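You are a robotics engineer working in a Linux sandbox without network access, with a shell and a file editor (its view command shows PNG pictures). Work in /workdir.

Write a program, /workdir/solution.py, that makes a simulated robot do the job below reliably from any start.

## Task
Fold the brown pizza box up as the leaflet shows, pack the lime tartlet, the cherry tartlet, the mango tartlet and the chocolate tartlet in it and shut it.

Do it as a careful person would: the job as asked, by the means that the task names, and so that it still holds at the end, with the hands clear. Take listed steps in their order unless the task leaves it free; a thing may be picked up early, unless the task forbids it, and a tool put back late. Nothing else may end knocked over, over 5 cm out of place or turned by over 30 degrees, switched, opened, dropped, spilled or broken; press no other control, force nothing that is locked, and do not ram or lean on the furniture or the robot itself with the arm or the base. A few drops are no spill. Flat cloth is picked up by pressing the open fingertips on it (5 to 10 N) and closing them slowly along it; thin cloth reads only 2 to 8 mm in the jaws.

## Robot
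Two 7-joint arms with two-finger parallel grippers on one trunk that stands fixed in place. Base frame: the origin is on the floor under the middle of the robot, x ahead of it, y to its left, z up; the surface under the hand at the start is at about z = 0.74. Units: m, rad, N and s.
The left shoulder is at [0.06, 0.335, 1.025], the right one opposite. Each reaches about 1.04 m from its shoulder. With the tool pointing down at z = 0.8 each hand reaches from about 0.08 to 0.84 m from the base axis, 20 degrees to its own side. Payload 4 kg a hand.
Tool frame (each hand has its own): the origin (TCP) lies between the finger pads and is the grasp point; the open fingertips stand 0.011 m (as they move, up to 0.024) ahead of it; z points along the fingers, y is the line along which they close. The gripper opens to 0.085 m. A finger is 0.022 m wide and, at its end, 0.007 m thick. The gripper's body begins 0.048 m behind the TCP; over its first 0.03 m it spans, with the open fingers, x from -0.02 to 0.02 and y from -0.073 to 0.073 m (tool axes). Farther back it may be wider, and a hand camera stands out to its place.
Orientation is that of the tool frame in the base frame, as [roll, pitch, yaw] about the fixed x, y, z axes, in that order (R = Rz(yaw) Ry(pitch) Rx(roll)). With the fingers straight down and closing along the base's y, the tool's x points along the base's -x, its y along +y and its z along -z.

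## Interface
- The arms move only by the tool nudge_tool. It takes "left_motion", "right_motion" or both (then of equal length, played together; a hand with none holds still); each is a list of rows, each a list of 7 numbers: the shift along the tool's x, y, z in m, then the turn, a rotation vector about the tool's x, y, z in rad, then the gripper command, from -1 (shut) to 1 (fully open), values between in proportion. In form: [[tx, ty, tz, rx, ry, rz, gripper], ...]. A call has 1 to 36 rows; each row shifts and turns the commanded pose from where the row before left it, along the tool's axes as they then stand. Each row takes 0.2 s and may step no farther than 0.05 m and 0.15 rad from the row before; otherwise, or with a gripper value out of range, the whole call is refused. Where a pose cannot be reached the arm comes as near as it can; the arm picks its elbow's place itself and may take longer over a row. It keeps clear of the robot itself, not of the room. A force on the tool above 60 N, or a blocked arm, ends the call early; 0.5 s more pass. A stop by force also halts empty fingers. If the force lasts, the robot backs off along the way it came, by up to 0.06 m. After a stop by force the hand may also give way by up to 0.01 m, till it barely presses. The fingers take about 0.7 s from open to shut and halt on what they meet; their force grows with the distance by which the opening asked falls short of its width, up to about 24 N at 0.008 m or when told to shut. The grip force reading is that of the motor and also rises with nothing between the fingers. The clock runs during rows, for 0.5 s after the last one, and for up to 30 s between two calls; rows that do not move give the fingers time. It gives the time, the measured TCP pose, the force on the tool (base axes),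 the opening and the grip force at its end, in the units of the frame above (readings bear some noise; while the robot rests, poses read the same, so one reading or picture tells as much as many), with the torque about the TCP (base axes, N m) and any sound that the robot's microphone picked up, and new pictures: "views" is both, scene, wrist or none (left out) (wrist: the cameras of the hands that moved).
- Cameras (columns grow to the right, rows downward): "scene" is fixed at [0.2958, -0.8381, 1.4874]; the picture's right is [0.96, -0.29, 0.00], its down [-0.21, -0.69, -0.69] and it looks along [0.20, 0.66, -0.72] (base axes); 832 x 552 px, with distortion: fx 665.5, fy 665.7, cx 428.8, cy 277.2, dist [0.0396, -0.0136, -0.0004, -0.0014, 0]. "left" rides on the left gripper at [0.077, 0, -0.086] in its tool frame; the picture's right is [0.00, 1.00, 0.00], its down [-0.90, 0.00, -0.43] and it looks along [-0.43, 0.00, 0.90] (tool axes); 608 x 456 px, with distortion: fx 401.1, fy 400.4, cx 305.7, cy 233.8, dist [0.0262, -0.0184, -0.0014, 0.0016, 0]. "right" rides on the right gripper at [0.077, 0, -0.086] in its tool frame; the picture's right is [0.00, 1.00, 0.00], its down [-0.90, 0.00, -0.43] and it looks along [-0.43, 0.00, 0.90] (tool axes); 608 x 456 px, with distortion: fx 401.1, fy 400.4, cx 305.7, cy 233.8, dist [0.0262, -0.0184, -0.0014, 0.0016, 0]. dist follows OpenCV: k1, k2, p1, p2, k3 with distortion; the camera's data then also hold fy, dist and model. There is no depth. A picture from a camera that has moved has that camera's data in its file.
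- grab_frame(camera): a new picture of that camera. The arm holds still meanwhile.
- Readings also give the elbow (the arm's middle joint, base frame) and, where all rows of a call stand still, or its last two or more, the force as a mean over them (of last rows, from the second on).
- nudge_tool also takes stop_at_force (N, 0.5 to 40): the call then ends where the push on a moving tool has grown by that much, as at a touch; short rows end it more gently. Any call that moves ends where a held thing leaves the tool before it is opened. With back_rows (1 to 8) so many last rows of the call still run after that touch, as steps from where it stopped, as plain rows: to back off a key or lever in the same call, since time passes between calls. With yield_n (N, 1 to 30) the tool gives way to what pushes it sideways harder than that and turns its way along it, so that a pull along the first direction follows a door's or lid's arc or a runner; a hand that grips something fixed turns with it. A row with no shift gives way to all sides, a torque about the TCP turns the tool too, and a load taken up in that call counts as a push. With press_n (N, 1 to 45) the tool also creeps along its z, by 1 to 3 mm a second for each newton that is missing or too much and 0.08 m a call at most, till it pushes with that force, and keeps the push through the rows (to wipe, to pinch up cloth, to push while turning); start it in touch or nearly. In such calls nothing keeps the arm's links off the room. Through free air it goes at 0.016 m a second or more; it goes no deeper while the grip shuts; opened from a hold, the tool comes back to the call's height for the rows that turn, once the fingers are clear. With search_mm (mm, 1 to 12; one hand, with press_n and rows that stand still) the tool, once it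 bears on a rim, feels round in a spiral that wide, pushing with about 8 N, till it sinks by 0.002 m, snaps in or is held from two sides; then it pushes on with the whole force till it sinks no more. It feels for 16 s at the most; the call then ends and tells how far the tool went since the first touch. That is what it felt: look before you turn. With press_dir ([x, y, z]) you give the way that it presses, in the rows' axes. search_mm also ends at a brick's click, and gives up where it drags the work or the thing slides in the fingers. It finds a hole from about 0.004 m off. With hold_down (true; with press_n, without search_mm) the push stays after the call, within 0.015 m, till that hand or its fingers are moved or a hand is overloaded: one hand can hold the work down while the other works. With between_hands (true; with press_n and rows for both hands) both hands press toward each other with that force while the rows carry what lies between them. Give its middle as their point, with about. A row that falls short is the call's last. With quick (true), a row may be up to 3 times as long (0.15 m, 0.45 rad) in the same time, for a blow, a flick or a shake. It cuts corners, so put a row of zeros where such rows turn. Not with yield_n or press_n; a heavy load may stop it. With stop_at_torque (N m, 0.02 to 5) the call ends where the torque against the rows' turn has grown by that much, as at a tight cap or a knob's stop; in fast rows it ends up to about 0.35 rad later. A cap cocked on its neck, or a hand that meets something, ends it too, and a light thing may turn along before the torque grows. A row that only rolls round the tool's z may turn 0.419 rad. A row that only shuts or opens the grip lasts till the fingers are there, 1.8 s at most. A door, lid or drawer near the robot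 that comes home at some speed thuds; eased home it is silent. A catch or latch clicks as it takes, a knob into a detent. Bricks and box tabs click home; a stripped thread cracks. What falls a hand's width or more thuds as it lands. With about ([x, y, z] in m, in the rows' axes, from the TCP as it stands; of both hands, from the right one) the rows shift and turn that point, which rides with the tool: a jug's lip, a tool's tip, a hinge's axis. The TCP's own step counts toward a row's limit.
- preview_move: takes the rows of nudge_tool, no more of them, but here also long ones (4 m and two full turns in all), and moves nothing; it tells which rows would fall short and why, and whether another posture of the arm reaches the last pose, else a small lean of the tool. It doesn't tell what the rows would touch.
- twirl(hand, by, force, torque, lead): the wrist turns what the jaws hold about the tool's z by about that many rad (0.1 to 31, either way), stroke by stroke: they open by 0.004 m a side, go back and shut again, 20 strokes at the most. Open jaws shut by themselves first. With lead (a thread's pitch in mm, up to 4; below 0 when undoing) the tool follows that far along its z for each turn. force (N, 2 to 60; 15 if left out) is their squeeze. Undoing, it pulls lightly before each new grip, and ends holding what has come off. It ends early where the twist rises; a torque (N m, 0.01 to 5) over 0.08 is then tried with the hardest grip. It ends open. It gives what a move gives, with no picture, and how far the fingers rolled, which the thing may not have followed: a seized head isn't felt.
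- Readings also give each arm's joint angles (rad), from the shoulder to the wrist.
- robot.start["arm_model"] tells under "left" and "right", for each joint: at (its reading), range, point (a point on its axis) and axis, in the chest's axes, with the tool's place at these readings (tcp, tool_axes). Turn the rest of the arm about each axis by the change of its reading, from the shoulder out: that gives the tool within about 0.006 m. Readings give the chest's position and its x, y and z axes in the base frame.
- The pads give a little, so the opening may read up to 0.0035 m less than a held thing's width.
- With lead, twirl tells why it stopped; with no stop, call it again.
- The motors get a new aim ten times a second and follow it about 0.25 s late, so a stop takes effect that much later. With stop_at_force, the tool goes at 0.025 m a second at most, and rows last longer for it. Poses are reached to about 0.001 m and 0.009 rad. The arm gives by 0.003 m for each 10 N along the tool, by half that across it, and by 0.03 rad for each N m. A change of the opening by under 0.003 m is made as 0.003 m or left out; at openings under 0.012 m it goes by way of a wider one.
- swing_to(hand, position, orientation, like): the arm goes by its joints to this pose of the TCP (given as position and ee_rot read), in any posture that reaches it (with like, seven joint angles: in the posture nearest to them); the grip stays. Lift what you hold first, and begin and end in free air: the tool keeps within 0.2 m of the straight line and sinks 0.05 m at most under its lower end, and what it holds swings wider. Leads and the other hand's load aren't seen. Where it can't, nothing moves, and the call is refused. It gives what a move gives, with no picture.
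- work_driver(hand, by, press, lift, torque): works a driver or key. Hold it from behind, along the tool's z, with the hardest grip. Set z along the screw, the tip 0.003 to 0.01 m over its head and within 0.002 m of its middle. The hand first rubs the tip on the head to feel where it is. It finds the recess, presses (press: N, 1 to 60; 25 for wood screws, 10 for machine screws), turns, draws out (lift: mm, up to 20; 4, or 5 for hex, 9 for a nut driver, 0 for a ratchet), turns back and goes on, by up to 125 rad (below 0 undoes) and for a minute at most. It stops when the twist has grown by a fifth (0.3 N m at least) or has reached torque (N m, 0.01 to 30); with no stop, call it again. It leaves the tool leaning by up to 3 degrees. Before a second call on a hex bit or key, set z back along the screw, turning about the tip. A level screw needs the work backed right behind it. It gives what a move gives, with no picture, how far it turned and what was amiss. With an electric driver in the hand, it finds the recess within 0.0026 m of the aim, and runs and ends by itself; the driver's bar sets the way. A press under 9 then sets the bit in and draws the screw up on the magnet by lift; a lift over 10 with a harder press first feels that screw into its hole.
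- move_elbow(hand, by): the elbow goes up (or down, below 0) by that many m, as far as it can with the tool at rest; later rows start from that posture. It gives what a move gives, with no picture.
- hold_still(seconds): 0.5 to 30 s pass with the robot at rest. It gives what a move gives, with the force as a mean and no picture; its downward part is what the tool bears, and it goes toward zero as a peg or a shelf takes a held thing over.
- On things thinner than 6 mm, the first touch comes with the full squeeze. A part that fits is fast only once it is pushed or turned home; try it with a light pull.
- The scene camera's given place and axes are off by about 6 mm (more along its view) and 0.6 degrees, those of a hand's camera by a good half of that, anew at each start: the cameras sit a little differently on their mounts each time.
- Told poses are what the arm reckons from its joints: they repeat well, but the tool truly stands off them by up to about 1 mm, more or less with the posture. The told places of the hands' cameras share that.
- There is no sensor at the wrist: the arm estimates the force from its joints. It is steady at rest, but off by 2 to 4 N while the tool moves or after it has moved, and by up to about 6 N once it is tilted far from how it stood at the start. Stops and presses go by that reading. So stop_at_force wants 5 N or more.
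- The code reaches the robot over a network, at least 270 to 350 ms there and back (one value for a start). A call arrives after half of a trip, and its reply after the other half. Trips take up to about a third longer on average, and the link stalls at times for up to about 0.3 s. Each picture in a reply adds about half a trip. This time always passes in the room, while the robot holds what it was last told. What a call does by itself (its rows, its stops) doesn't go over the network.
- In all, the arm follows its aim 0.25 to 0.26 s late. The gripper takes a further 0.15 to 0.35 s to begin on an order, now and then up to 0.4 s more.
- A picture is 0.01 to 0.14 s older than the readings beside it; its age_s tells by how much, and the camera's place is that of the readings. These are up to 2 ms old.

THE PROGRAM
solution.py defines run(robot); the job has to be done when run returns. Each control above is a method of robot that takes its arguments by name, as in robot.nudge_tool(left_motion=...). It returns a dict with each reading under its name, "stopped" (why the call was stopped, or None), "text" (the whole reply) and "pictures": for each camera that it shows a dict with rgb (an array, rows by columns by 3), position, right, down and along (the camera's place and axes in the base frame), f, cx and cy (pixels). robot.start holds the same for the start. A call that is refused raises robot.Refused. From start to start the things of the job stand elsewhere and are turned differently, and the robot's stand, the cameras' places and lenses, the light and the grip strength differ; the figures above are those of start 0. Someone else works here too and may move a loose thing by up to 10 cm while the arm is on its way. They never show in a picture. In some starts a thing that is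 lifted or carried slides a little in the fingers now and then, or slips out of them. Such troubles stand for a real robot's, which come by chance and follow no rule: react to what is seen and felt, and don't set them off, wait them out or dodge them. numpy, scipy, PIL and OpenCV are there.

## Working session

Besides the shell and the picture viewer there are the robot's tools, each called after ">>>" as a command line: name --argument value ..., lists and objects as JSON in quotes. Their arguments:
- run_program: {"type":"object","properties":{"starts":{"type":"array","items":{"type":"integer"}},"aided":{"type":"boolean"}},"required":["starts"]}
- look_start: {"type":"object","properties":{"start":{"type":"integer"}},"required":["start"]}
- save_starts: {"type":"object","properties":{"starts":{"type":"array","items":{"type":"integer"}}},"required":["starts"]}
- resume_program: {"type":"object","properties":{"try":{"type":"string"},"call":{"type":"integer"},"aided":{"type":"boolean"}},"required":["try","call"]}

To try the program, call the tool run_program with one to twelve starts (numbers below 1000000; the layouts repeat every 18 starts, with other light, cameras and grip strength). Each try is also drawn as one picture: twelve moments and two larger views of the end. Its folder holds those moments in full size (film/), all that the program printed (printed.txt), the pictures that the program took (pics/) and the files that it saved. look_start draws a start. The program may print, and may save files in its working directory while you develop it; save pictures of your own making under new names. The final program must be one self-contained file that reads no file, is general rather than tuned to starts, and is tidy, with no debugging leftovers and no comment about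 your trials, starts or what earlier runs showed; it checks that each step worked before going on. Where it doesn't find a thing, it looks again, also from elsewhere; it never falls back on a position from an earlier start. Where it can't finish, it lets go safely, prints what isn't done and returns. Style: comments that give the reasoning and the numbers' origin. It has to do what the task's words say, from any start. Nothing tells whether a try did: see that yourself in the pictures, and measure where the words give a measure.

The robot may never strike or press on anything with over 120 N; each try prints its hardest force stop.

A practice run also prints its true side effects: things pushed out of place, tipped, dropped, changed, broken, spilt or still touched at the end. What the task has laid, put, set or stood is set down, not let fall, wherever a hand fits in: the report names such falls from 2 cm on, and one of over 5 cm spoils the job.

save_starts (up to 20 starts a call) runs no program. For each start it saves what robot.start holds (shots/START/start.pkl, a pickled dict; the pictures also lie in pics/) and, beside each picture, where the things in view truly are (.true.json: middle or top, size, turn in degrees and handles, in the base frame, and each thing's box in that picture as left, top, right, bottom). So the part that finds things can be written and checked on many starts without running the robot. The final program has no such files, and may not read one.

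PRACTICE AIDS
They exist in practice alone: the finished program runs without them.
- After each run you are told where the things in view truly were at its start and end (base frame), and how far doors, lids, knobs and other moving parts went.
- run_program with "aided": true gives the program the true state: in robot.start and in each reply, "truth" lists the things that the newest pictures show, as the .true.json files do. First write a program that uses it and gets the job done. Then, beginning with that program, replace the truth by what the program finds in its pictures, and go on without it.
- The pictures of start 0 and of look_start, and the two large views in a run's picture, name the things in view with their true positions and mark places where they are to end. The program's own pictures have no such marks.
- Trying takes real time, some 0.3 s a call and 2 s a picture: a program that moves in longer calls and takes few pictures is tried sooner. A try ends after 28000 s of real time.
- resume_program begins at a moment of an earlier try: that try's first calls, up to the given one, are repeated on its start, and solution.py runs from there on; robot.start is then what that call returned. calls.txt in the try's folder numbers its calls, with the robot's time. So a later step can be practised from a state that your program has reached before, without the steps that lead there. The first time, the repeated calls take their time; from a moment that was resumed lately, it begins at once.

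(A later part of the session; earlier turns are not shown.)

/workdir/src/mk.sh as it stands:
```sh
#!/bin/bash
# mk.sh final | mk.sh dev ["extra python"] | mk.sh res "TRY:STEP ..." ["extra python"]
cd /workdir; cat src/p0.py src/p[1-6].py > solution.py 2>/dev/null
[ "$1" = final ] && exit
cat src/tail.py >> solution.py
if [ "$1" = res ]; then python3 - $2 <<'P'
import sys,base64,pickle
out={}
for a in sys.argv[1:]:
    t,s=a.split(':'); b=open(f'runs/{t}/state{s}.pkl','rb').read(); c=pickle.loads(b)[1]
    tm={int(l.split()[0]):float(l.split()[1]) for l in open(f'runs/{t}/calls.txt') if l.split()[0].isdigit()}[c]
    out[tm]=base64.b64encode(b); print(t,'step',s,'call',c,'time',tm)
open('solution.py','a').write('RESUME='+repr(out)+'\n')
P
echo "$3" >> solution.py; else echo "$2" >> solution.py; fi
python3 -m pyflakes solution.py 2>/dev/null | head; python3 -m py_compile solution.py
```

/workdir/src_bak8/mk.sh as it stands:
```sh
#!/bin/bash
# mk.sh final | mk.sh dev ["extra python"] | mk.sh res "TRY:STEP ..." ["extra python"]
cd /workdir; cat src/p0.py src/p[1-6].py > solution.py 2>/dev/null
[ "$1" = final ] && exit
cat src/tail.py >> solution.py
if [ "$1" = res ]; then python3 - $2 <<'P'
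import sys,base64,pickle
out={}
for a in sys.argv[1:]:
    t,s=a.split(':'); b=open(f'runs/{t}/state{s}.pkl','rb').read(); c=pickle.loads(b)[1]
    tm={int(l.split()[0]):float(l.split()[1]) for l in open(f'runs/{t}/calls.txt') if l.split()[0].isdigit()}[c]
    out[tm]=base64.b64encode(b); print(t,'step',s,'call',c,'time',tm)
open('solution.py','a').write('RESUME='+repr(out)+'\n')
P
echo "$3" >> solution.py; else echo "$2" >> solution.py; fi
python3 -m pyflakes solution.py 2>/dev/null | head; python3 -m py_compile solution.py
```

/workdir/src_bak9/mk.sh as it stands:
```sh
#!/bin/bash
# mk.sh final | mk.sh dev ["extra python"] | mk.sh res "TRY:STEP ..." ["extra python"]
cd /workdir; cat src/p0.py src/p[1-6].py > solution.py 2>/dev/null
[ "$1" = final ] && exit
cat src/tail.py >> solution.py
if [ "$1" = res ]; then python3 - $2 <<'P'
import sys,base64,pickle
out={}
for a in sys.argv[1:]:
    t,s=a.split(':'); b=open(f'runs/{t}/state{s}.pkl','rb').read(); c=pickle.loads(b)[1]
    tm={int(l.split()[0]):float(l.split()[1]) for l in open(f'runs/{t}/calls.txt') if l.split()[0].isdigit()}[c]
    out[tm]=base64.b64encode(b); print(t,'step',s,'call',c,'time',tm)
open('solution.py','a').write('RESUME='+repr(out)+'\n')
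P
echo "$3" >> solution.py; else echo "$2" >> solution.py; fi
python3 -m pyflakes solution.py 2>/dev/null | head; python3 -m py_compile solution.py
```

```bash
cd /workdir; src/mk.sh dev ""; cat src/tail.py; cat dev/pk.sh
```

```text
# ======== DEV TAIL ========
import pickle,base64,builtins,sys
np.set_printoptions(precision=1,suppress=True,linewidth=200)
RESUME=None; STOP=None
LOG=open('log.txt','w'); CALLS=[0]; TR={}
def log(*a):
    builtins.print(f'[{CALLS[0]}]',*a,file=LOG,flush=True)
def print(*a): log(*a); builtins.print(f'[{CALLS[0]}]',*a)
def truth(res):
    t=res.get('truth') or []
    if isinstance(t,dict): t=t.get('things',t)
    return {x['name'].replace('brown pizza box','').strip() or 'box':x for x in t}
class Spy:
    def __init__(s,r): s.r=r; s.start=r.start; s.Refused=r.Refused; s.job=None
    def __getattr__(s,n):
        def call(**k):
            CALLS[0]+=1; res=getattr(s.r,n)(**k)
            if res.get('pictures') and res.get('truth'): TR.clear(); TR.update(truth(res))
            if n=='grab_frame': return res
            a=s.job.arms; old=a.reply; a.reply=res; f=sys._getframe(3); f=f.f_back if f.f_code.co_name=="move" else f; f=f.f_back if f.f_code.co_name in("travel","roll") else f; nm=f.f_code.co_name+'<'+f.f_back.f_code.co_name
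            o=' '.join(f"{h[0]}{a.tip(h)} F{a.force(h)}"+(f" g{a.opening(h):.1f}/{res[h+'_grip_force']}" if a.opening(h)>1 else '') for h in HANDS); a.reply=old
            x=[l[:260] for l in res['text'].splitlines() if any(w in l for w in('out of reach','heard','itself','stopped'))]
            log(f"{res['time_s']:.0f}s {nm}:{f.f_lineno}",o,*x)
            return res
        return call
def tname(n,hand):
    n={'front':'front wall','top':'wall top','inner':'inner wall','back':'back wall','flap':'lid flap'}.get(n,n).replace(' wing',' lid wing')
    return n.replace('near','left' if hand>0 else 'right').replace('far','right' if hand>0 else 'left')
def report(job,names):
    b=job.box; o=f'box{b.frame.pose}'
    if 'box' in TR: o+=f" err{b.frame.pose[:2]-in_mm(TR['box']['centre'])[:2]} yaw{(TR['box']['yaw']+90)%180-90}"
    for n in names: o+=f" {n}={b.folds[n]:.1f}/{TR.get(tname(n,b.frame.hand),{}).get('now')}"
    return o
_refine=refine
def refine(p,b,names=(),calibrate=False):
    r=_refine(p,b,names,calibrate); log(f'  refine {r[1]:.2f}',r[0].frame.pose,{n:round(r[0].folds[n],1) for n in names}); return r
_look=Job.look
def look(self,creases=(),*g):
    try: _look(self,creases,*g)
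    finally: log('  LOOK',report(self,creases),f'bias{self.bias[1]:.1f} |',' '.join(f"{''.join(w[0] for w in n.split())}={v['now']}" for n,v in sorted(TR.items()) if abs(v.get('now',0))>2))
Job.look=look
def peek(job,tag,cam='scene'):
    res=job.arms.robot.grab_frame(camera=cam) if cam else None
    log('  PEEK',tag,' '.join(f"{''.join(w[0] for w in n.split())}={v['now']}" for n,v in sorted(TR.items()) if abs(v.get('now',0))>2), in_mm(TR['box']['centre'])[:2]-job.box.frame.pose[:2] if 'box' in TR else '')
EXP=None
def run(robot):
    spy=Spy(robot)
    if RESUME:
        first,CALLS[0],d,ad=pickle.loads(base64.b64decode(RESUME[min(RESUME,key=lambda t:abs(t-robot.start['time_s']))])); spy.start=dict(robot.start,arm_model=ad['model'])
        job=Job(spy); job.arms.__dict__.update(ad); d=dict(d); box=d.pop('box'); tab=d.pop('table'); job.__dict__.update(d)
        job.box=Box(Frame(*box[0],box[1]),box[2]); job.arms.frame=job.box.frame; job.table=Table.__new__(Table); job.table.edge,job.table.leaflet=tab[0],tab[1].astype(float); job.table.top=np.unpackbits(tab[2])[:GRID[...,0].size].reshape(GRID.shape[:2])>0
    else: job=Job(spy); first=0
    spy.job=job; steps=job.steps()
    if EXP and not EXP(job,first): return
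    for i,(name,work,creases) in list(enumerate(steps))[first:STOP]:
        if job.table:
            d={k:v for k,v in job.__dict__.items() if k!='arms'}; d['box']=(job.box.frame.pose,job.box.frame.hand,job.box.folds); d['table']=(job.table.edge,job.table.leaflet[::7].astype(np.int16),np.packbits(job.table.top))
            pickle.dump((i,CALLS[0],d,{k:v for k,v in job.arms.__dict__.items() if k not in('robot','reply','frame')}),open(f'state{i}.pkl','wb'))
        log('STEP',i,name)
        ok=job.attempt(work,creases,TRIES if work!=job.pack else 2*TRIES)
        if job.box: log('END',i,f"{job.arms.reply['time_s']:.0f}s",report(job,creases[0] if creases else []))
        if i==12 and ok: print('packed',*[f'{n}{job.box.frame.from_room(p)[:2]}' for n,p in job.tartlets.items()])
        if i==0 and ok: log('TABLE',job.table.edge,job.tartlets,job.mounts)
        if not ok: print('FAILED',i,name); break
    else: print('finished')
TRIES=4
def trace(*fns):
    _move=Arms.move
    def move(self,paths,step=30,**o):
        f=sys._getframe(1); n=max(map(len,paths.values()))
        if f.f_code.co_name not in fns or o: return _move(self,paths,step,**o)
        if len(paths)>1: _move(self,paths,step); peek(self.robot.job,f'L{f.f_lineno}'); return
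        (h,w),=paths.items(); k=2 if n<14 else 3
        if n>16: k=9
        for i in range(0,n,k): _move(self,{h:w[i:i+k]},step); peek(self.robot.job,f'L{f.f_lineno}.{i}')
    Arms.move=move
def fine(*fns):
    "one waypoint of the first hand at a time, with a peek after each"
    _move=Arms.move
    def move(self,paths,step=30,**o):
        f=sys._getframe(1)
        if f.f_code.co_name not in fns or o: return _move(self,paths,step,**o)
        h=list(paths)[0]; w=paths[h]; k=1 if len(w)<8 else 3 if len(w)<10 else 8
        for i in range(0,len(w),k): _move(self,{**({g:p for g,p in paths.items()} if i==0 else {}),h:w[i:i+k]},step); peek(self.robot.job,f'L{f.f_back.f_lineno}.{i}','scene')
    Arms.move=move
#!/bin/bash
# pk.sh run [from-regex]: compact trace
awk "/${2:-push_up}/{f=1} f" runs/$1/log.txt | sed 's/ [a-z_]*<[a-z_<>]*:[0-9]* l\[[^]]*\] F\[[^]]*\]//; s/  */ /g; s/[lr]be=[0-9.-]* //g' | awk '/PEEK/{sub(/^\[[0-9]*\] PEEK/,""); printf " |%s", $0; next} {printf "\n%s", $0}' | cut -c1-220; echo
```

>>> run_program --starts '[43,64,50,36,37,38,39,41]'

```text
start 43: the program ran to its end; ended at 816 s after 216 calls; force stops 0; side effects: none; picture: runs/085_start43/film.png
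truly, at the start (base frame, m): brown pizza box middle [0.612, -0.091, 0.741], turned -18.0 degrees; lime tartlet middle [0.529, 0.313, 0.755], turned -98.0 degrees; brown pizza box inside top [0.612, -0.089, 0.743], turned -18.0 degrees; cherry tartlet middle [0.615, -0.412, 0.755], turned 63.0 degrees; mango tartlet middle [0.789, 0.321, 0.755], turned -4.0 degrees; chocolate tartlet middle [0.737, -0.52, 0.755], turned -149.0 degrees; brown pizza box inner wall middle [0.559, -0.25, 0.741], turned to 0.0 degrees (shut 90.0, open 0.0); brown pizza box wall top middle [0.567, -0.227, 0.741], turned to 0.0 degrees (shut 90.0, open 0.0); brown pizza box left lid wing middle [0.586, 0.164, 0.741], turned to 0.0 degrees (shut 90.0, open 0.0); brown pizza box front wall middle [0.575, -0.203, 0.741], turned to -0.0 degrees (shut 90.0, open 0.0); brown pizza box right front ear middle [0.681, -0.241, 0.741], turned to 0.0 degrees (shut 90.0, open 0.0); brown pizza box left back ear middle [0.541, 0.056, 0.741], turned to 0.0 degrees (shut 90.0, open 0.0); brown pizza box left front ear middle [0.467, -0.17, 0.741], turned to 0.0 degrees (shut 90.0, open 0.0); brown pizza box lid middle [0.684, 0.129, 0.741], turned to 0.0 degrees (shut 90.0, open 0.0); brown pizza box lid flap middle [0.718, 0.232, 0.741], turned to 0.0 degrees (shut 90.0, open 0.0); brown pizza box back wall middle [0.649, 0.021, 0.741], turned to -0.0 degrees (shut 90.0, open 0.0)
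truly, at the end (base frame, m): brown pizza box middle [0.577, -0.088, 0.741], turned 0.0 degrees; brown pizza box inside top [0.577, -0.087, 0.743], turned 0.0 degrees; brown pizza box wall top middle [0.577, -0.182, 0.785], turned to 90.7 degrees (shut 90.0, open 0.0); brown pizza box front wall middle [0.577, -0.185, 0.763], turned to 89.3 degrees (shut 90.0, open 0.0); brown pizza box lid flap middle [0.577, -0.174, 0.765], turned to 85.9 degrees (shut 90.0, open 0.0); brown pizza box inner wall middle [0.577, -0.178, 0.763], turned to 88.4 degrees (shut 90.0, open 0.0); brown pizza box lid middle [0.577, -0.081, 0.783], turned to 93.6 degrees (shut 90.0, open 0.0); brown pizza box left lid wing middle [0.491, -0.084, 0.767], turned to 93.7 degrees (shut 90.0, open 0.0); brown pizza box right lid wing middle [0.664, -0.084, 0.767], turned to 90.2 degrees (shut 90.0, open 0.0); brown pizza box left side middle [0.485, -0.089, 0.763], turned to 89.7 degrees (shut 90.0, open 0.0); brown pizza box right side middle [0.668, -0.088, 0.763], turned to 89.3 degrees (shut 90.0, open 0.0); brown pizza box back wall middle [0.576, 0.009, 0.763], turned to 87.1 degrees (shut 90.0, open 0.0); box leaflet middle [0.921, -0.121, 0.873], turned -96.0 degrees
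truly, parts that move: brown pizza box inner wall turns from 90 (shut) to 0 (open) degrees: 0 at the start, 0 to 104.3 on the way, 88.4 at the end; brown pizza box wall top turns from 90 (shut) to 0 (open) degrees: 0 at the start, 0 to 97.7 on the way, 90.7 at the end; brown pizza box left lid wing turns from 90 (shut) to 0 (open) degrees: 0 at the start, 0 to 157.3 on the way, 93.7 at the end; brown pizza box front wall turns from 90 (shut) to 0 (open) degrees: -0 at the start, -0 to 91.9 on the way, 89.3 at the end; brown pizza box right front ear turns from 90 (shut) to 0 (open) degrees: 0 at the start, -27.9 to 148.3 on the way, 89.5 at the end; brown pizza box left back ear turns from 90 (shut) to 0 (open) degrees: 0 at the start, -27.9 to 145.3 on the way, 89.3 at the end; brown pizza box left front ear turns from 90 (shut) to 0 (open) degrees: 0 at the start, -27.9 to 150.8 on the way, 89.5 at the end; brown pizza box lid turns from 90 (shut) to 0 (open) degrees: 0 at the start, -0.2 to 93.6 on the way, 93.6 at the end
[204] packed lime[34.1 43. ] cherry[ 36.9 -32. ] chocolate[-36.4 -31.5] mango[-39.9  42.8]
[216] finished

start 64: the program ran to its end; ended at 787 s after 212 calls; force stops 0; side effects: none; picture: runs/085_start64/film.png
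truly, at the start (base frame, m): brown pizza box middle [0.609, -0.037, 0.741], turned 21.0 degrees; lime tartlet middle [0.637, 0.361, 0.755], turned 104.0 degrees; brown pizza box inside top [0.608, -0.035, 0.743], turned 21.0 degrees; cherry tartlet middle [0.55, -0.293, 0.755], turned -65.0 degrees; mango tartlet middle [0.816, 0.283, 0.755], turned -19.0 degrees; chocolate tartlet middle [0.654, -0.352, 0.755], turned 143.0 degrees; brown pizza box lid flap middle [0.488, 0.281, 0.741], turned to 0.0 degrees (shut 90.0, open 0.0); brown pizza box lid middle [0.526, 0.179, 0.741], turned to 0.0 degrees (shut 90.0, open 0.0); brown pizza box right lid wing middle [0.622, 0.219, 0.741], turned to 0.0 degrees (shut 90.0, open 0.0); brown pizza box left lid wing middle [0.428, 0.145, 0.741], turned to 0.0 degrees (shut 90.0, open 0.0); brown pizza box left front ear middle [0.546, -0.189, 0.741], turned to 0.0 degrees (shut 90.0, open 0.0); brown pizza box back wall middle [0.567, 0.074, 0.741], turned to -0.0 degrees (shut 90.0, open 0.0); brown pizza box right back ear middle [0.672, 0.114, 0.741], turned to 0.0 degrees (shut 90.0, open 0.0); brown pizza box left back ear middle [0.461, 0.033, 0.741], turned to 0.0 degrees (shut 90.0, open 0.0); brown pizza box left side middle [0.503, -0.077, 0.741], turned to 0.0 degrees (shut 90.0, open 0.0); brown pizza box inner wall middle [0.669, -0.193, 0.741], turned to 0.0 degrees (shut 90.0, open 0.0)
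truly, at the end (base frame, m): brown pizza box middle [0.577, -0.076, 0.741], turned 0.0 degrees; brown pizza box inside top [0.577, -0.075, 0.743], turned 0.0 degrees; brown pizza box wall top middle [0.577, -0.17, 0.784], turned to 91.2 degrees (shut 90.0, open 0.0); brown pizza box front wall middle [0.577, -0.173, 0.763], turned to 89.3 degrees (shut 90.0, open 0.0); brown pizza box inner wall middle [0.577, -0.166, 0.763], turned to 87.9 degrees (shut 90.0, open 0.0); brown pizza box lid flap middle [0.577, -0.162, 0.764], turned to 85.6 degrees (shut 90.0, open 0.0); brown pizza box lid middle [0.578, -0.069, 0.783], turned to 93.9 degrees (shut 90.0, open 0.0); brown pizza box left lid wing middle [0.492, -0.071, 0.766], turned to 94.6 degrees (shut 90.0, open 0.0); brown pizza box right lid wing middle [0.665, -0.072, 0.766], turned to 89.7 degrees (shut 90.0, open 0.0); brown pizza box right side middle [0.669, -0.077, 0.763], turned to 89.9 degrees (shut 90.0, open 0.0); brown pizza box left side middle [0.486, -0.076, 0.763], turned to 89.9 degrees (shut 90.0, open 0.0); brown pizza box back wall middle [0.578, 0.021, 0.763], turned to 87.2 degrees (shut 90.0, open 0.0)
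truly, parts that move: brown pizza box lid flap turns from 90 (shut) to 0 (open) degrees: 0 at the start, 0 to 114.7 on the way, 85.6 at the end; brown pizza box lid turns from 90 (shut) to 0 (open) degrees: 0 at the start, -0.7 to 93.9 on the way, 93.9 at the end; brown pizza box right lid wing turns from 90 (shut) to 0 (open) degrees: 0 at the start, 0 to 158 on the way, 89.7 at the end; brown pizza box left lid wing turns from 90 (shut) to 0 (open) degrees: 0 at the start, 0 to 158.8 on the way, 94.6 at the end; brown pizza box left front ear turns from 90 (shut) to 0 (open) degrees: 0 at the start, -27.9 to 145.7 on the way, 89.5 at the end; brown pizza box back wall turns from 90 (shut) to 0 (open) degrees: -0 at the start, -0.2 to 90.6 on the way, 87.2 at the end; brown pizza box right back ear turns from 90 (shut) to 0 (open) degrees: 0 at the start, -27.9 to 148.2 on the way, 89.3 at the end; brown pizza box left back ear turns from 90 (shut) to 0 (open) degrees: 0 at the start, -27.9 to 147.3 on the way, 89.3 at the end
[200] packed lime[37.8 38.6] cherry[ 36.7 -33.9] chocolate[-35.8 -34.3] mango[-35.  38.]
[212] finished

start 50: the program ran to its end; ended at 783 s after 203 calls; force stops 0; side effects: none; picture: runs/085_start50/film.png
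truly, at the start (base frame, m): brown pizza box middle [0.636, -0.062, 0.741], turned 31.0 degrees; lime tartlet middle [0.49, 0.384, 0.755], turned -75.0 degrees; brown pizza box inside top [0.635, -0.06, 0.743], turned 31.0 degrees; cherry tartlet middle [0.669, -0.346, 0.755], turned 83.0 degrees; mango tartlet middle [0.739, 0.329, 0.755], turned 162.0 degrees; chocolate tartlet middle [0.815, -0.337, 0.755], turned 76.0 degrees; brown pizza box lid flap middle [0.463, 0.231, 0.741], turned to 0.0 degrees (shut 90.0, open 0.0); brown pizza box lid middle [0.518, 0.137, 0.741], turned to 0.0 degrees (shut 90.0, open 0.0); brown pizza box right lid wing middle [0.606, 0.193, 0.741], turned to 0.0 degrees (shut 90.0, open 0.0); brown pizza box left lid wing middle [0.427, 0.087, 0.741], turned to 0.0 degrees (shut 90.0, open 0.0); brown pizza box back wall middle [0.575, 0.04, 0.741], turned to -0.0 degrees (shut 90.0, open 0.0); brown pizza box left front ear middle [0.599, -0.223, 0.741], turned to 0.0 degrees (shut 90.0, open 0.0); brown pizza box right back ear middle [0.673, 0.097, 0.741], turned to 0.0 degrees (shut 90.0, open 0.0); brown pizza box left side middle [0.538, -0.119, 0.741], turned to 0.0 degrees (shut 90.0, open 0.0); brown pizza box left back ear middle [0.478, -0.018, 0.741], turned to 0.0 degrees (shut 90.0, open 0.0); brown pizza box front wall middle [0.696, -0.164, 0.741], turned to -0.0 degrees (shut 90.0, open 0.0)
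truly, at the end (base frame, m): brown pizza box middle [0.581, -0.078, 0.741], turned 0.0 degrees; brown pizza box inside top [0.581, -0.076, 0.743], turned 0.0 degrees; brown pizza box wall top middle [0.581, -0.172, 0.784], turned to 91.0 degrees (shut 90.0, open 0.0); brown pizza box front wall middle [0.581, -0.175, 0.763], turned to 89.3 degrees (shut 90.0, open 0.0); brown pizza box inner wall middle [0.581, -0.168, 0.763], turned to 88.0 degrees (shut 90.0, open 0.0); brown pizza box lid flap middle [0.581, -0.163, 0.764], turned to 85.8 degrees (shut 90.0, open 0.0); brown pizza box lid middle [0.581, -0.071, 0.783], turned to 93.8 degrees (shut 90.0, open 0.0); brown pizza box left lid wing middle [0.495, -0.074, 0.766], turned to 95.6 degrees (shut 90.0, open 0.0); brown pizza box right lid wing middle [0.668, -0.074, 0.766], turned to 89.8 degrees (shut 90.0, open 0.0); brown pizza box left side middle [0.489, -0.078, 0.763], turned to 89.7 degrees (shut 90.0, open 0.0); brown pizza box right side middle [0.672, -0.078, 0.763], turned to 89.8 degrees (shut 90.0, open 0.0); brown pizza box back wall middle [0.581, 0.02, 0.763], turned to 87.2 degrees (shut 90.0, open 0.0)
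truly, parts that move: brown pizza box lid flap turns from 90 (shut) to 0 (open) degrees: 0 at the start, 0 to 115.8 on the way, 85.8 at the end; brown pizza box lid turns from 90 (shut) to 0 (open) degrees: 0 at the start, -0.8 to 93.8 on the way, 93.8 at the end; brown pizza box right lid wing turns from 90 (shut) to 0 (open) degrees: 0 at the start, 0 to 157.7 on the way, 89.8 at the end; brown pizza box left lid wing turns from 90 (shut) to 0 (open) degrees: 0 at the start, 0 to 160.1 on the way, 95.6 at the end; brown pizza box back wall turns from 90 (shut) to 0 (open) degrees: -0 at the start, -0.2 to 90.6 on the way, 87.2 at the end; brown pizza box left front ear turns from 90 (shut) to 0 (open) degrees: 0 at the start, -27.9 to 151.2 on the way, 89.5 at the end; brown pizza box right back ear turns from 90 (shut) to 0 (open) degrees: 0 at the start, -27.9 to 146.8 on the way, 89.3 at the end; brown pizza box left side turns from 90 (shut) to 0 (open) degrees: 0 at the start, 0 to 146.5 on the way, 89.7 at the end
[154]   trouble: the cherry tartlet was not where it had been
[191] packed lime[34.4 40.2] mango[-36.6  40.8] cherry[ 33.5 -33.1] chocolate[-38.5 -32.4]
[203] finished

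start 36: the program ran to its end; ended at 774 s after 209 calls; force stops 0; side effects: none; picture: runs/085_start36/film.png
truly, at the start (base frame, m): brown pizza box middle [0.473, -0.071, 0.741], turned 163.0 degrees; lime tartlet middle [0.546, 0.23, 0.755], turned 13.0 degrees; brown pizza box inside top [0.473, -0.073, 0.743], turned 163.0 degrees; cherry tartlet middle [0.511, -0.523, 0.755], turned -168.0 degrees; mango tartlet middle [0.749, 0.186, 0.755], turned -150.0 degrees; chocolate tartlet middle [0.661, -0.372, 0.755], turned 172.0 degrees; brown pizza box inner wall middle [0.521, 0.089, 0.741], turned to 0.0 degrees (shut 90.0, open 0.0); brown pizza box wall top middle [0.514, 0.066, 0.741], turned to 0.0 degrees (shut 90.0, open 0.0); brown pizza box front wall middle [0.507, 0.042, 0.741], turned to -0.0 degrees (shut 90.0, open 0.0); brown pizza box right front ear middle [0.399, 0.076, 0.741], turned to 0.0 degrees (shut 90.0, open 0.0); brown pizza box left front ear middle [0.616, 0.012, 0.741], turned to -0.0 degrees (shut 90.0, open 0.0); brown pizza box lid middle [0.407, -0.293, 0.741], turned to 0.0 degrees (shut 90.0, open 0.0); brown pizza box left lid wing middle [0.505, -0.325, 0.741], turned to 0.0 degrees (shut 90.0, open 0.0); brown pizza box back wall middle [0.439, -0.185, 0.741], turned to -0.0 degrees (shut 90.0, open 0.0); brown pizza box right side middle [0.365, -0.039, 0.741], turned to 0.0 degrees (shut 90.0, open 0.0); brown pizza box left back ear middle [0.548, -0.216, 0.741], turned to 0.0 degrees (shut 90.0, open 0.0)
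truly, at the end (base frame, m): brown pizza box middle [0.504, 0.074, 0.741], turned -180.0 degrees; brown pizza box inside top [0.504, 0.072, 0.743], turned -180.0 degrees; brown pizza box wall top middle [0.504, 0.168, 0.784], turned to 90.9 degrees (shut 90.0, open 0.0); brown pizza box front wall middle [0.504, 0.171, 0.763], turned to 89.3 degrees (shut 90.0, open 0.0); brown pizza box lid flap middle [0.504, 0.159, 0.765], turned to 86.0 degrees (shut 90.0, open 0.0); brown pizza box inner wall middle [0.504, 0.164, 0.763], turned to 88.1 degrees (shut 90.0, open 0.0); brown pizza box lid middle [0.504, 0.067, 0.783], turned to 93.5 degrees (shut 90.0, open 0.0); brown pizza box right lid wing middle [0.418, 0.069, 0.767], turned to 93.0 degrees (shut 90.0, open 0.0); brown pizza box left lid wing middle [0.59, 0.07, 0.767], turned to 93.6 degrees (shut 90.0, open 0.0); brown pizza box right side middle [0.413, 0.073, 0.763], turned to 89.8 degrees (shut 90.0, open 0.0); brown pizza box left side middle [0.596, 0.075, 0.763], turned to 89.8 degrees (shut 90.0, open 0.0); brown pizza box back wall middle [0.505, -0.024, 0.763], turned to 87.1 degrees (shut 90.0, open 0.0); box leaflet middle [0.872, -0.102, 0.873], turned -85.0 degrees
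truly, parts that move: brown pizza box inner wall turns from 90 (shut) to 0 (open) degrees: 0 at the start, 0 to 104.9 on the way, 88.1 at the end; brown pizza box wall top turns from 90 (shut) to 0 (open) degrees: 0 at the start, 0 to 97.8 on the way, 90.9 at the end; brown pizza box front wall turns from 90 (shut) to 0 (open) degrees: -0 at the start, -0.1 to 92.1 on the way, 89.3 at the end; brown pizza box right front ear turns from 90 (shut) to 0 (open) degrees: 0 at the start, -27.9 to 150.8 on the way, 89.5 at the end; brown pizza box left front ear turns from 90 (shut) to 0 (open) degrees: -0 at the start, -27.9 to 145.7 on the way, 89.5 at the end; brown pizza box lid turns from 90 (shut) to 0 (open) degrees: 0 at the start, -0.9 to 93.5 on the way, 93.5 at the end; brown pizza box left lid wing turns from 90 (shut) to 0 (open) degrees: 0 at the start, 0 to 157 on the way, 93.6 at the end; brown pizza box back wall turns from 90 (shut) to 0 (open) degrees: -0 at the start, -0.2 to 90.6 on the way, 87.1 at the end
[197] packed lime[ 36.5 -32.4] cherry[37.  40.6] chocolate[-36.   41.7] mango[-35.8 -31.6]
[209] finished

start 37: the program ran to its end; ended at 716 s after 193 calls; force stops 0; side effects: none; picture: runs/085_start37/film.png
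truly, at the start (base frame, m): brown pizza box middle [0.507, -0.097, 0.741], turned 6.0 degrees; lime tartlet middle [0.431, 0.328, 0.755], turned 153.0 degrees; brown pizza box inside top [0.507, -0.095, 0.743], turned 6.0 degrees; cherry tartlet middle [0.34, -0.35, 0.755], turned 63.0 degrees; mango tartlet middle [0.617, 0.35, 0.755], turned -73.0 degrees; chocolate tartlet middle [0.653, -0.421, 0.755], turned 80.0 degrees; brown pizza box lid middle [0.483, 0.133, 0.741], turned to 0.0 degrees (shut 90.0, open 0.0); brown pizza box lid flap middle [0.472, 0.241, 0.741], turned to 0.0 degrees (shut 90.0, open 0.0); brown pizza box right lid wing middle [0.586, 0.147, 0.741], turned to 0.0 degrees (shut 90.0, open 0.0); brown pizza box left lid wing middle [0.38, 0.125, 0.741], turned to 0.0 degrees (shut 90.0, open 0.0); brown pizza box back wall middle [0.495, 0.021, 0.741], turned to -0.0 degrees (shut 90.0, open 0.0); brown pizza box right back ear middle [0.607, 0.032, 0.741], turned to 0.0 degrees (shut 90.0, open 0.0); brown pizza box left back ear middle [0.383, 0.008, 0.741], turned to 0.0 degrees (shut 90.0, open 0.0); brown pizza box inner wall middle [0.525, -0.264, 0.741], turned to 0.0 degrees (shut 90.0, open 0.0); brown pizza box wall top middle [0.522, -0.239, 0.741], turned to 0.0 degrees (shut 90.0, open 0.0); brown pizza box left front ear middle [0.407, -0.228, 0.741], turned to -0.0 degrees (shut 90.0, open 0.0)
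truly, at the end (base frame, m): brown pizza box middle [0.5, -0.098, 0.741], turned 2.0 degrees; brown pizza box inside top [0.499, -0.096, 0.743], turned 2.0 degrees; brown pizza box wall top middle [0.502, -0.191, 0.784], turned to 91.1 degrees (shut 90.0, open 0.0); brown pizza box front wall middle [0.503, -0.194, 0.763], turned to 89.3 degrees (shut 90.0, open 0.0); brown pizza box inner wall middle [0.502, -0.187, 0.763], turned to 88.0 degrees (shut 90.0, open 0.0); brown pizza box lid flap middle [0.502, -0.183, 0.764], turned to 85.7 degrees (shut 90.0, open 0.0); brown pizza box lid middle [0.499, -0.09, 0.783], turned to 93.8 degrees (shut 90.0, open 0.0); brown pizza box left lid wing middle [0.414, -0.096, 0.766], turned to 93.9 degrees (shut 90.0, open 0.0); brown pizza box right lid wing middle [0.585, -0.09, 0.766], turned to 93.6 degrees (shut 90.0, open 0.0); brown pizza box left side middle [0.408, -0.1, 0.763], turned to 89.8 degrees (shut 90.0, open 0.0); brown pizza box right side middle [0.591, -0.095, 0.763], turned to 89.8 degrees (shut 90.0, open 0.0); brown pizza box back wall middle [0.496, 0.0, 0.763], turned to 87.1 degrees (shut 90.0, open 0.0); box leaflet middle [0.819, -0.1, 0.873], turned -81.0 degrees
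truly, parts that move: brown pizza box lid turns from 90 (shut) to 0 (open) degrees: 0 at the start, -0.7 to 93.8 on the way, 93.8 at the end; brown pizza box lid flap turns from 90 (shut) to 0 (open) degrees: 0 at the start, 0 to 112.7 on the way, 85.7 at the end; brown pizza box right lid wing turns from 90 (shut) to 0 (open) degrees: 0 at the start, 0 to 157.3 on the way, 93.6 at the end; brown pizza box left lid wing turns from 90 (shut) to 0 (open) degrees: 0 at the start, 0 to 158 on the way, 93.9 at the end; brown pizza box back wall turns from 90 (shut) to 0 (open) degrees: -0 at the start, -0.2 to 90.6 on the way, 87.1 at the end; brown pizza box right back ear turns from 90 (shut) to 0 (open) degrees: 0 at the start, -27.9 to 145.7 on the way, 89.3 at the end; brown pizza box left back ear turns from 90 (shut) to 0 (open) degrees: 0 at the start, -27.9 to 146.5 on the way, 89.3 at the end; brown pizza box inner wall turns from 90 (shut) to 0 (open) degrees: 0 at the start, 0 to 105.7 on the way, 88 at the end
[181] packed lime[39.4 38.2] mango[-32.6  37.9] cherry[ 35.6 -35.7] chocolate[-36.4 -36. ]
[193] finished

start 38: the program ran to its end; ended at 722 s after 195 calls; force stops 0; side effects: none; picture: runs/085_start38/film.png
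truly, at the start (base frame, m): brown pizza box middle [0.502, -0.019, 0.741], turned 11.0 degrees; lime tartlet middle [0.543, 0.441, 0.755], turned -115.0 degrees; brown pizza box inside top [0.501, -0.017, 0.743], turned 11.0 degrees; cherry tartlet middle [0.395, -0.38, 0.755], turned -120.0 degrees; mango tartlet middle [0.636, 0.363, 0.755], turned 111.0 degrees; chocolate tartlet middle [0.67, -0.332, 0.755], turned 85.0 degrees; brown pizza box lid middle [0.458, 0.209, 0.741], turned to 0.0 degrees (shut 90.0, open 0.0); brown pizza box right lid wing middle [0.559, 0.231, 0.741], turned to 0.0 degrees (shut 90.0, open 0.0); brown pizza box back wall middle [0.479, 0.098, 0.741], turned to -0.0 degrees (shut 90.0, open 0.0); brown pizza box right back ear middle [0.59, 0.118, 0.741], turned to 0.0 degrees (shut 90.0, open 0.0); brown pizza box lid flap middle [0.438, 0.315, 0.741], turned to 0.0 degrees (shut 90.0, open 0.0); brown pizza box left lid wing middle [0.356, 0.192, 0.741], turned to 0.0 degrees (shut 90.0, open 0.0); brown pizza box left front ear middle [0.413, -0.158, 0.741], turned to 0.0 degrees (shut 90.0, open 0.0); brown pizza box left back ear middle [0.369, 0.076, 0.741], turned to 0.0 degrees (shut 90.0, open 0.0); brown pizza box wall top middle [0.528, -0.159, 0.741], turned to 0.0 degrees (shut 90.0, open 0.0); brown pizza box front wall middle [0.524, -0.135, 0.741], turned to -0.0 degrees (shut 90.0, open 0.0)
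truly, at the end (base frame, m): brown pizza box middle [0.479, -0.076, 0.741], turned 1.0 degrees; brown pizza box inside top [0.479, -0.074, 0.743], turned 1.0 degrees; brown pizza box wall top middle [0.481, -0.169, 0.784], turned to 91.0 degrees (shut 90.0, open 0.0); brown pizza box front wall middle [0.481, -0.172, 0.763], turned to 89.3 degrees (shut 90.0, open 0.0); brown pizza box lid flap middle [0.481, -0.161, 0.765], turned to 86.0 degrees (shut 90.0, open 0.0); brown pizza box inner wall middle [0.481, -0.165, 0.763], turned to 88.0 degrees (shut 90.0, open 0.0); brown pizza box lid middle [0.479, -0.069, 0.783], turned to 93.5 degrees (shut 90.0, open 0.0); brown pizza box left lid wing middle [0.393, -0.072, 0.767], turned to 93.6 degrees (shut 90.0, open 0.0); brown pizza box right lid wing middle [0.565, -0.07, 0.767], turned to 94.8 degrees (shut 90.0, open 0.0); brown pizza box left side middle [0.388, -0.077, 0.763], turned to 89.7 degrees (shut 90.0, open 0.0); brown pizza box right side middle [0.571, -0.074, 0.763], turned to 89.7 degrees (shut 90.0, open 0.0); brown pizza box back wall middle [0.478, 0.022, 0.763], turned to 87.1 degrees (shut 90.0, open 0.0); box leaflet middle [0.808, 0.075, 0.873], turned -76.0 degrees
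truly, parts that move: brown pizza box lid turns from 90 (shut) to 0 (open) degrees: 0 at the start, -0.6 to 93.5 on the way, 93.5 at the end; brown pizza box right lid wing turns from 90 (shut) to 0 (open) degrees: 0 at the start, 0 to 158.7 on the way, 94.8 at the end; brown pizza box back wall turns from 90 (shut) to 0 (open) degrees: -0 at the start, -0.2 to 90.6 on the way, 87.1 at the end; brown pizza box right back ear turns from 90 (shut) to 0 (open) degrees: 0 at the start, -27.9 to 145.8 on the way, 89.3 at the end; brown pizza box lid flap turns from 90 (shut) to 0 (open) degrees: 0 at the start, 0 to 114 on the way, 86 at the end; brown pizza box left lid wing turns from 90 (shut) to 0 (open) degrees: 0 at the start, 0 to 156.8 on the way, 93.6 at the end; brown pizza box left front ear turns from 90 (shut) to 0 (open) degrees: 0 at the start, -27.9 to 148 on the way, 89.5 at the end; brown pizza box left back ear turns from 90 (shut) to 0 (open) degrees: 0 at the start, -27.9 to 147.9 on the way, 89.3 at the end
[183] packed lime[34.4 38.8] mango[-37.6  38.7] cherry[ 37.1 -34.6] chocolate[-34.8 -33.9]
[195] finished

start 39: the program ran to its end; ended at 858 s after 234 calls; force stops 0; side effects: none; picture: runs/085_start39/film.png
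truly, at the start (base frame, m): brown pizza box middle [0.575, -0.197, 0.741], turned -5.0 degrees; lime tartlet middle [0.761, 0.269, 0.755], turned -99.0 degrees; brown pizza box inside top [0.575, -0.195, 0.743], turned -5.0 degrees; cherry tartlet middle [0.64, -0.5, 0.755], turned -70.0 degrees; mango tartlet middle [0.596, 0.292, 0.755], turned 106.0 degrees; chocolate tartlet middle [0.786, -0.383, 0.755], turned -86.0 degrees; brown pizza box inner wall middle [0.559, -0.363, 0.741], turned to 0.0 degrees (shut 90.0, open 0.0); brown pizza box wall top middle [0.561, -0.339, 0.741], turned to 0.0 degrees (shut 90.0, open 0.0); brown pizza box lid flap middle [0.607, 0.142, 0.741], turned to 0.0 degrees (shut 90.0, open 0.0); brown pizza box front wall middle [0.563, -0.314, 0.741], turned to -0.0 degrees (shut 90.0, open 0.0); brown pizza box left lid wing middle [0.493, 0.046, 0.741], turned to 0.0 degrees (shut 90.0, open 0.0); brown pizza box left front ear middle [0.451, -0.306, 0.741], turned to -0.0 degrees (shut 90.0, open 0.0); brown pizza box lid middle [0.596, 0.034, 0.741], turned to 0.0 degrees (shut 90.0, open 0.0); brown pizza box right front ear middle [0.676, -0.327, 0.741], turned to -0.0 degrees (shut 90.0, open 0.0); brown pizza box right lid wing middle [0.7, 0.027, 0.741], turned to 0.0 degrees (shut 90.0, open 0.0); brown pizza box left back ear middle [0.473, -0.069, 0.741], turned to 0.0 degrees (shut 90.0, open 0.0)
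truly, at the end (base frame, m): brown pizza box middle [0.579, -0.107, 0.741], turned 0.0 degrees; brown pizza box inside top [0.579, -0.105, 0.743], turned 0.0 degrees; brown pizza box wall top middle [0.579, -0.201, 0.784], turned to 91.3 degrees (shut 90.0, open 0.0); brown pizza box front wall middle [0.579, -0.204, 0.763], turned to 89.3 degrees (shut 90.0, open 0.0); brown pizza box lid flap middle [0.579, -0.192, 0.765], turned to 85.9 degrees (shut 90.0, open 0.0); brown pizza box inner wall middle [0.579, -0.197, 0.763], turned to 87.8 degrees (shut 90.0, open 0.0); brown pizza box lid middle [0.579, -0.1, 0.783], turned to 93.6 degrees (shut 90.0, open 0.0); brown pizza box left lid wing middle [0.493, -0.102, 0.767], turned to 93.8 degrees (shut 90.0, open 0.0); brown pizza box right lid wing middle [0.666, -0.103, 0.767], turned to 90.0 degrees (shut 90.0, open 0.0); brown pizza box left side middle [0.487, -0.107, 0.763], turned to 89.8 degrees (shut 90.0, open 0.0); brown pizza box right side middle [0.67, -0.107, 0.763], turned to 89.8 degrees (shut 90.0, open 0.0); brown pizza box back wall middle [0.579, -0.009, 0.763], turned to 87.1 degrees (shut 90.0, open 0.0); box leaflet middle [0.829, -0.07, 0.873], turned -98.0 degrees
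truly, parts that move: brown pizza box inner wall turns from 90 (shut) to 0 (open) degrees: 0 at the start, 0 to 106.8 on the way, 87.8 at the end; brown pizza box wall top turns from 90 (shut) to 0 (open) degrees: 0 at the start, 0 to 97.7 on the way, 91.3 at the end; brown pizza box lid flap turns from 90 (shut) to 0 (open) degrees: 0 at the start, 0 to 115 on the way, 85.9 at the end; brown pizza box front wall turns from 90 (shut) to 0 (open) degrees: -0 at the start, -0.1 to 91.9 on the way, 89.3 at the end; brown pizza box left lid wing turns from 90 (shut) to 0 (open) degrees: 0 at the start, 0 to 157.5 on the way, 93.8 at the end; brown pizza box left front ear turns from 90 (shut) to 0 (open) degrees: -0 at the start, -27.9 to 143.5 on the way, 89.5 at the end; brown pizza box lid turns from 90 (shut) to 0 (open) degrees: 0 at the start, -0.7 to 93.6 on the way, 93.6 at the end; brown pizza box right front ear turns from 90 (shut) to 0 (open) degrees: -0 at the start, -27.9 to 147.5 on the way, 89.5 at the end
[222] packed cherry[ 34.7 -35.5] chocolate[-35.3 -35.2] lime[35.4 39.5] mango[-36.6  38.8]
[234] finished

start 41: the program ran to its end; ended at 826 s after 228 calls; force stops 0; side effects: none; picture: runs/085_start41/film.png
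truly, at the start (base frame, m): brown pizza box middle [0.601, 0.109, 0.741], turned 36.0 degrees; lime tartlet middle [0.603, 0.505, 0.755], turned -14.0 degrees; brown pizza box inside top [0.6, 0.11, 0.743], turned 36.0 degrees; cherry tartlet middle [0.638, -0.334, 0.755], turned 28.0 degrees; mango tartlet middle [0.761, 0.412, 0.755], turned 68.0 degrees; chocolate tartlet middle [0.624, -0.173, 0.755], turned -174.0 degrees; brown pizza box lid middle [0.467, 0.297, 0.741], turned to 0.0 degrees (shut 90.0, open 0.0); brown pizza box left front ear middle [0.58, -0.055, 0.741], turned to 0.0 degrees (shut 90.0, open 0.0); brown pizza box left lid wing middle [0.381, 0.239, 0.741], turned to 0.0 degrees (shut 90.0, open 0.0); brown pizza box lid flap middle [0.403, 0.385, 0.741], turned to 0.0 degrees (shut 90.0, open 0.0); brown pizza box left side middle [0.509, 0.043, 0.741], turned to 0.0 degrees (shut 90.0, open 0.0); brown pizza box right lid wing middle [0.549, 0.359, 0.741], turned to 0.0 degrees (shut 90.0, open 0.0); brown pizza box back wall middle [0.532, 0.205, 0.741], turned to -0.0 degrees (shut 90.0, open 0.0); brown pizza box left back ear middle [0.441, 0.139, 0.741], turned to 0.0 degrees (shut 90.0, open 0.0); brown pizza box right back ear middle [0.625, 0.27, 0.741], turned to 0.0 degrees (shut 90.0, open 0.0); brown pizza box front wall middle [0.67, 0.013, 0.741], turned to -0.0 degrees (shut 90.0, open 0.0)
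truly, at the end (base frame, m): brown pizza box middle [0.579, -0.075, 0.741], turned 0.0 degrees; brown pizza box inside top [0.579, -0.074, 0.743], turned 0.0 degrees; brown pizza box wall top middle [0.578, -0.169, 0.785], turned to 90.3 degrees (shut 90.0, open 0.0); brown pizza box front wall middle [0.578, -0.172, 0.763], turned to 89.3 degrees (shut 90.0, open 0.0); brown pizza box inner wall middle [0.578, -0.165, 0.763], turned to 88.8 degrees (shut 90.0, open 0.0); brown pizza box lid flap middle [0.578, -0.161, 0.764], turned to 85.5 degrees (shut 90.0, open 0.0); brown pizza box lid middle [0.579, -0.068, 0.783], turned to 94.0 degrees (shut 90.0, open 0.0); brown pizza box left lid wing middle [0.493, -0.071, 0.766], turned to 93.6 degrees (shut 90.0, open 0.0); brown pizza box right lid wing middle [0.666, -0.071, 0.766], turned to 89.9 degrees (shut 90.0, open 0.0); brown pizza box right side middle [0.67, -0.076, 0.763], turned to 89.8 degrees (shut 90.0, open 0.0); brown pizza box left side middle [0.487, -0.075, 0.763], turned to 89.6 degrees (shut 90.0, open 0.0); brown pizza box back wall middle [0.579, 0.022, 0.763], turned to 87.1 degrees (shut 90.0, open 0.0)
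truly, parts that move: brown pizza box lid turns from 90 (shut) to 0 (open) degrees: 0 at the start, -0.8 to 94 on the way, 94 at the end; brown pizza box left front ear turns from 90 (shut) to 0 (open) degrees: 0 at the start, -27.9 to 145.2 on the way, 89.5 at the end; brown pizza box left lid wing turns from 90 (shut) to 0 (open) degrees: 0 at the start, 0 to 157.3 on the way, 93.6 at the end; brown pizza box lid flap turns from 90 (shut) to 0 (open) degrees: 0 at the start, 0 to 112.4 on the way, 85.5 at the end; brown pizza box left side turns from 90 (shut) to 0 (open) degrees: 0 at the start, 0 to 146.3 on the way, 89.6 at the end; brown pizza box right lid wing turns from 90 (shut) to 0 (open) degrees: 0 at the start, 0 to 157.3 on the way, 89.9 at the end; brown pizza box back wall turns from 90 (shut) to 0 (open) degrees: -0 at the start, -0.2 to 90.6 on the way, 87.1 at the end; brown pizza box left back ear turns from 90 (shut) to 0 (open) degrees: 0 at the start, -27.9 to 144.6 on the way, 89.3 at the end
[216] packed lime[30.2 39.9] mango[-37.3  39.4] cherry[ 38.7 -34.6] chocolate[-34.4 -33.9]
[228] finished
```

```bash
cd /workdir; ls runs | tail -10; for r in runs/085_*; do echo == $r; grep -E "trouble|stopped|heard|itself" $r/log.txt | sed 's/ l\[.*F\[[^]]*\]//' | cut -c1-200; grep -o "refine [0-9.]*" $r/log.txt | awk '{printf "%s ", $2}'; echo; done
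```

```text
083_start32
084_start32
085_start36
085_start37
085_start38
085_start39
085_start41
085_start43
085_start50
085_start64
== runs/085_start36
[89] 331s fold_front<attempt:1240 heard: click, click
0.72 1.00 1.00 1.00 0.93 0.86 1.00 1.00 0.96 0.95 0.99 0.98 0.94 0.97 0.97 0.96 0.96 0.98 
== runs/085_start37
[75] 284s fold_front<attempt:1240 heard: click, click
[151] 567s pick<pack_one:880 g60.5/0.0 stopped in row 8 (right hand): the held thing left the tool; the commanded pose is now the measured one
[164] 610s pick<pack_one:880 stopped in row 8 (left hand): the held thing left the tool; the commanded pose is now the measured one
0.56 1.00 0.97 0.90 0.86 0.99 0.99 0.88 0.92 0.83 0.93 0.97 0.97 0.97 0.96 0.96 0.98 
== runs/085_start38
[76] 289s fold_front<attempt:1240 heard: click, click
[141] 529s pick<pack_one:880 stopped in row 8 (left hand): the held thing left the tool; the commanded pose is now the measured one
[177] 655s pick<pack_one:880 g54.3/2.4 stopped in row 8 (right hand): the held thing left the tool; the commanded pose is now the measured one
0.55 0.99 1.00 0.93 0.85 0.99 0.99 0.99 0.99 0.99 0.95 0.97 0.97 0.98 0.97 0.98 0.87 
== runs/085_start39
[9] 50s pick<make_room:880 stopped in row 8 (left hand): the held thing left the tool; the commanded pose is now the measured one
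[90] 343s fold_front<attempt:1240 heard: click, click
[144] 539s pick<make_room:880 stopped in row 8 (left hand): the held thing left the tool; the commanded pose is now the measured one
[186] 691s pick<pack_one:880 g53.6/0.0 stopped in row 8 (right hand): the held thing left the tool; the commanded pose is now the measured one
0.64 0.96 0.97 1.00 0.92 0.84 0.99 1.00 1.00 0.99 0.99 0.99 0.98 0.87 0.95 0.96 0.97 0.96 0.96 0.96 
== runs/085_start41
[88] 330s fold_front<attempt:1240 heard: click, click
[198] 718s pick<pack_one:880 stopped in row 8 (left hand): the held thing left the tool; the commanded pose is now the measured one
0.62 1.00 0.99 0.99 0.92 0.87 1.00 1.00 1.00 0.99 0.98 0.98 0.97 0.88 0.95 0.92 0.96 0.95 0.96 0.96 
== runs/085_start43
[9] 50s pick<make_room:880 stopped in row 8 (left hand): the held thing left the tool; the commanded pose is now the measured one
[90] 347s fold_front<attempt:1240 heard: click, click
0.70 0.96 0.99 0.93 0.89 0.81 0.96 0.97 0.92 0.98 0.95 0.96 0.87 0.96 0.94 0.91 0.93 0.95 0.91 
== runs/085_start50
[76] 300s fold_front<attempt:1240 heard: click, click
[144] 564s pick<pack_one:880 stopped in row 8 (left hand): the held thing left the tool; the commanded pose is now the measured one
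[154]   trouble: the cherry tartlet was not where it had been
[161] 629s pick<pack_one:880 g53.2/0.0 stopped in row 8 (right hand): the held thing left the tool; the commanded pose is now the measured one
[174] 672s pick<pack_one:880 stopped in row 8 (left hand): the held thing left the tool; the commanded pose is now the measured one
[185] 714s pick<pack_one:880 g56.3/1.5 stopped in row 8 (right hand): the held thing left the tool; the commanded pose is now the measured one
0.56 0.99 0.99 0.93 0.85 1.00 0.98 0.98 0.96 0.98 0.96 0.86 0.94 0.91 0.96 0.95 0.93 0.91 0.98 
== runs/085_start64
[8] 32s pick<make_room:880 g56.8/2.0 stopped in row 8 (right hand): the held thing left the tool; the commanded pose is now the measured one
[90] 337s fold_front<attempt:1240 heard: click, click
0.75 0.99 0.99 0.99 0.99 0.93 0.85 0.99 1.00 0.99 0.92 0.92 0.92 0.79 0.90 0.92 0.91 0.91 0.92 0.92 
```

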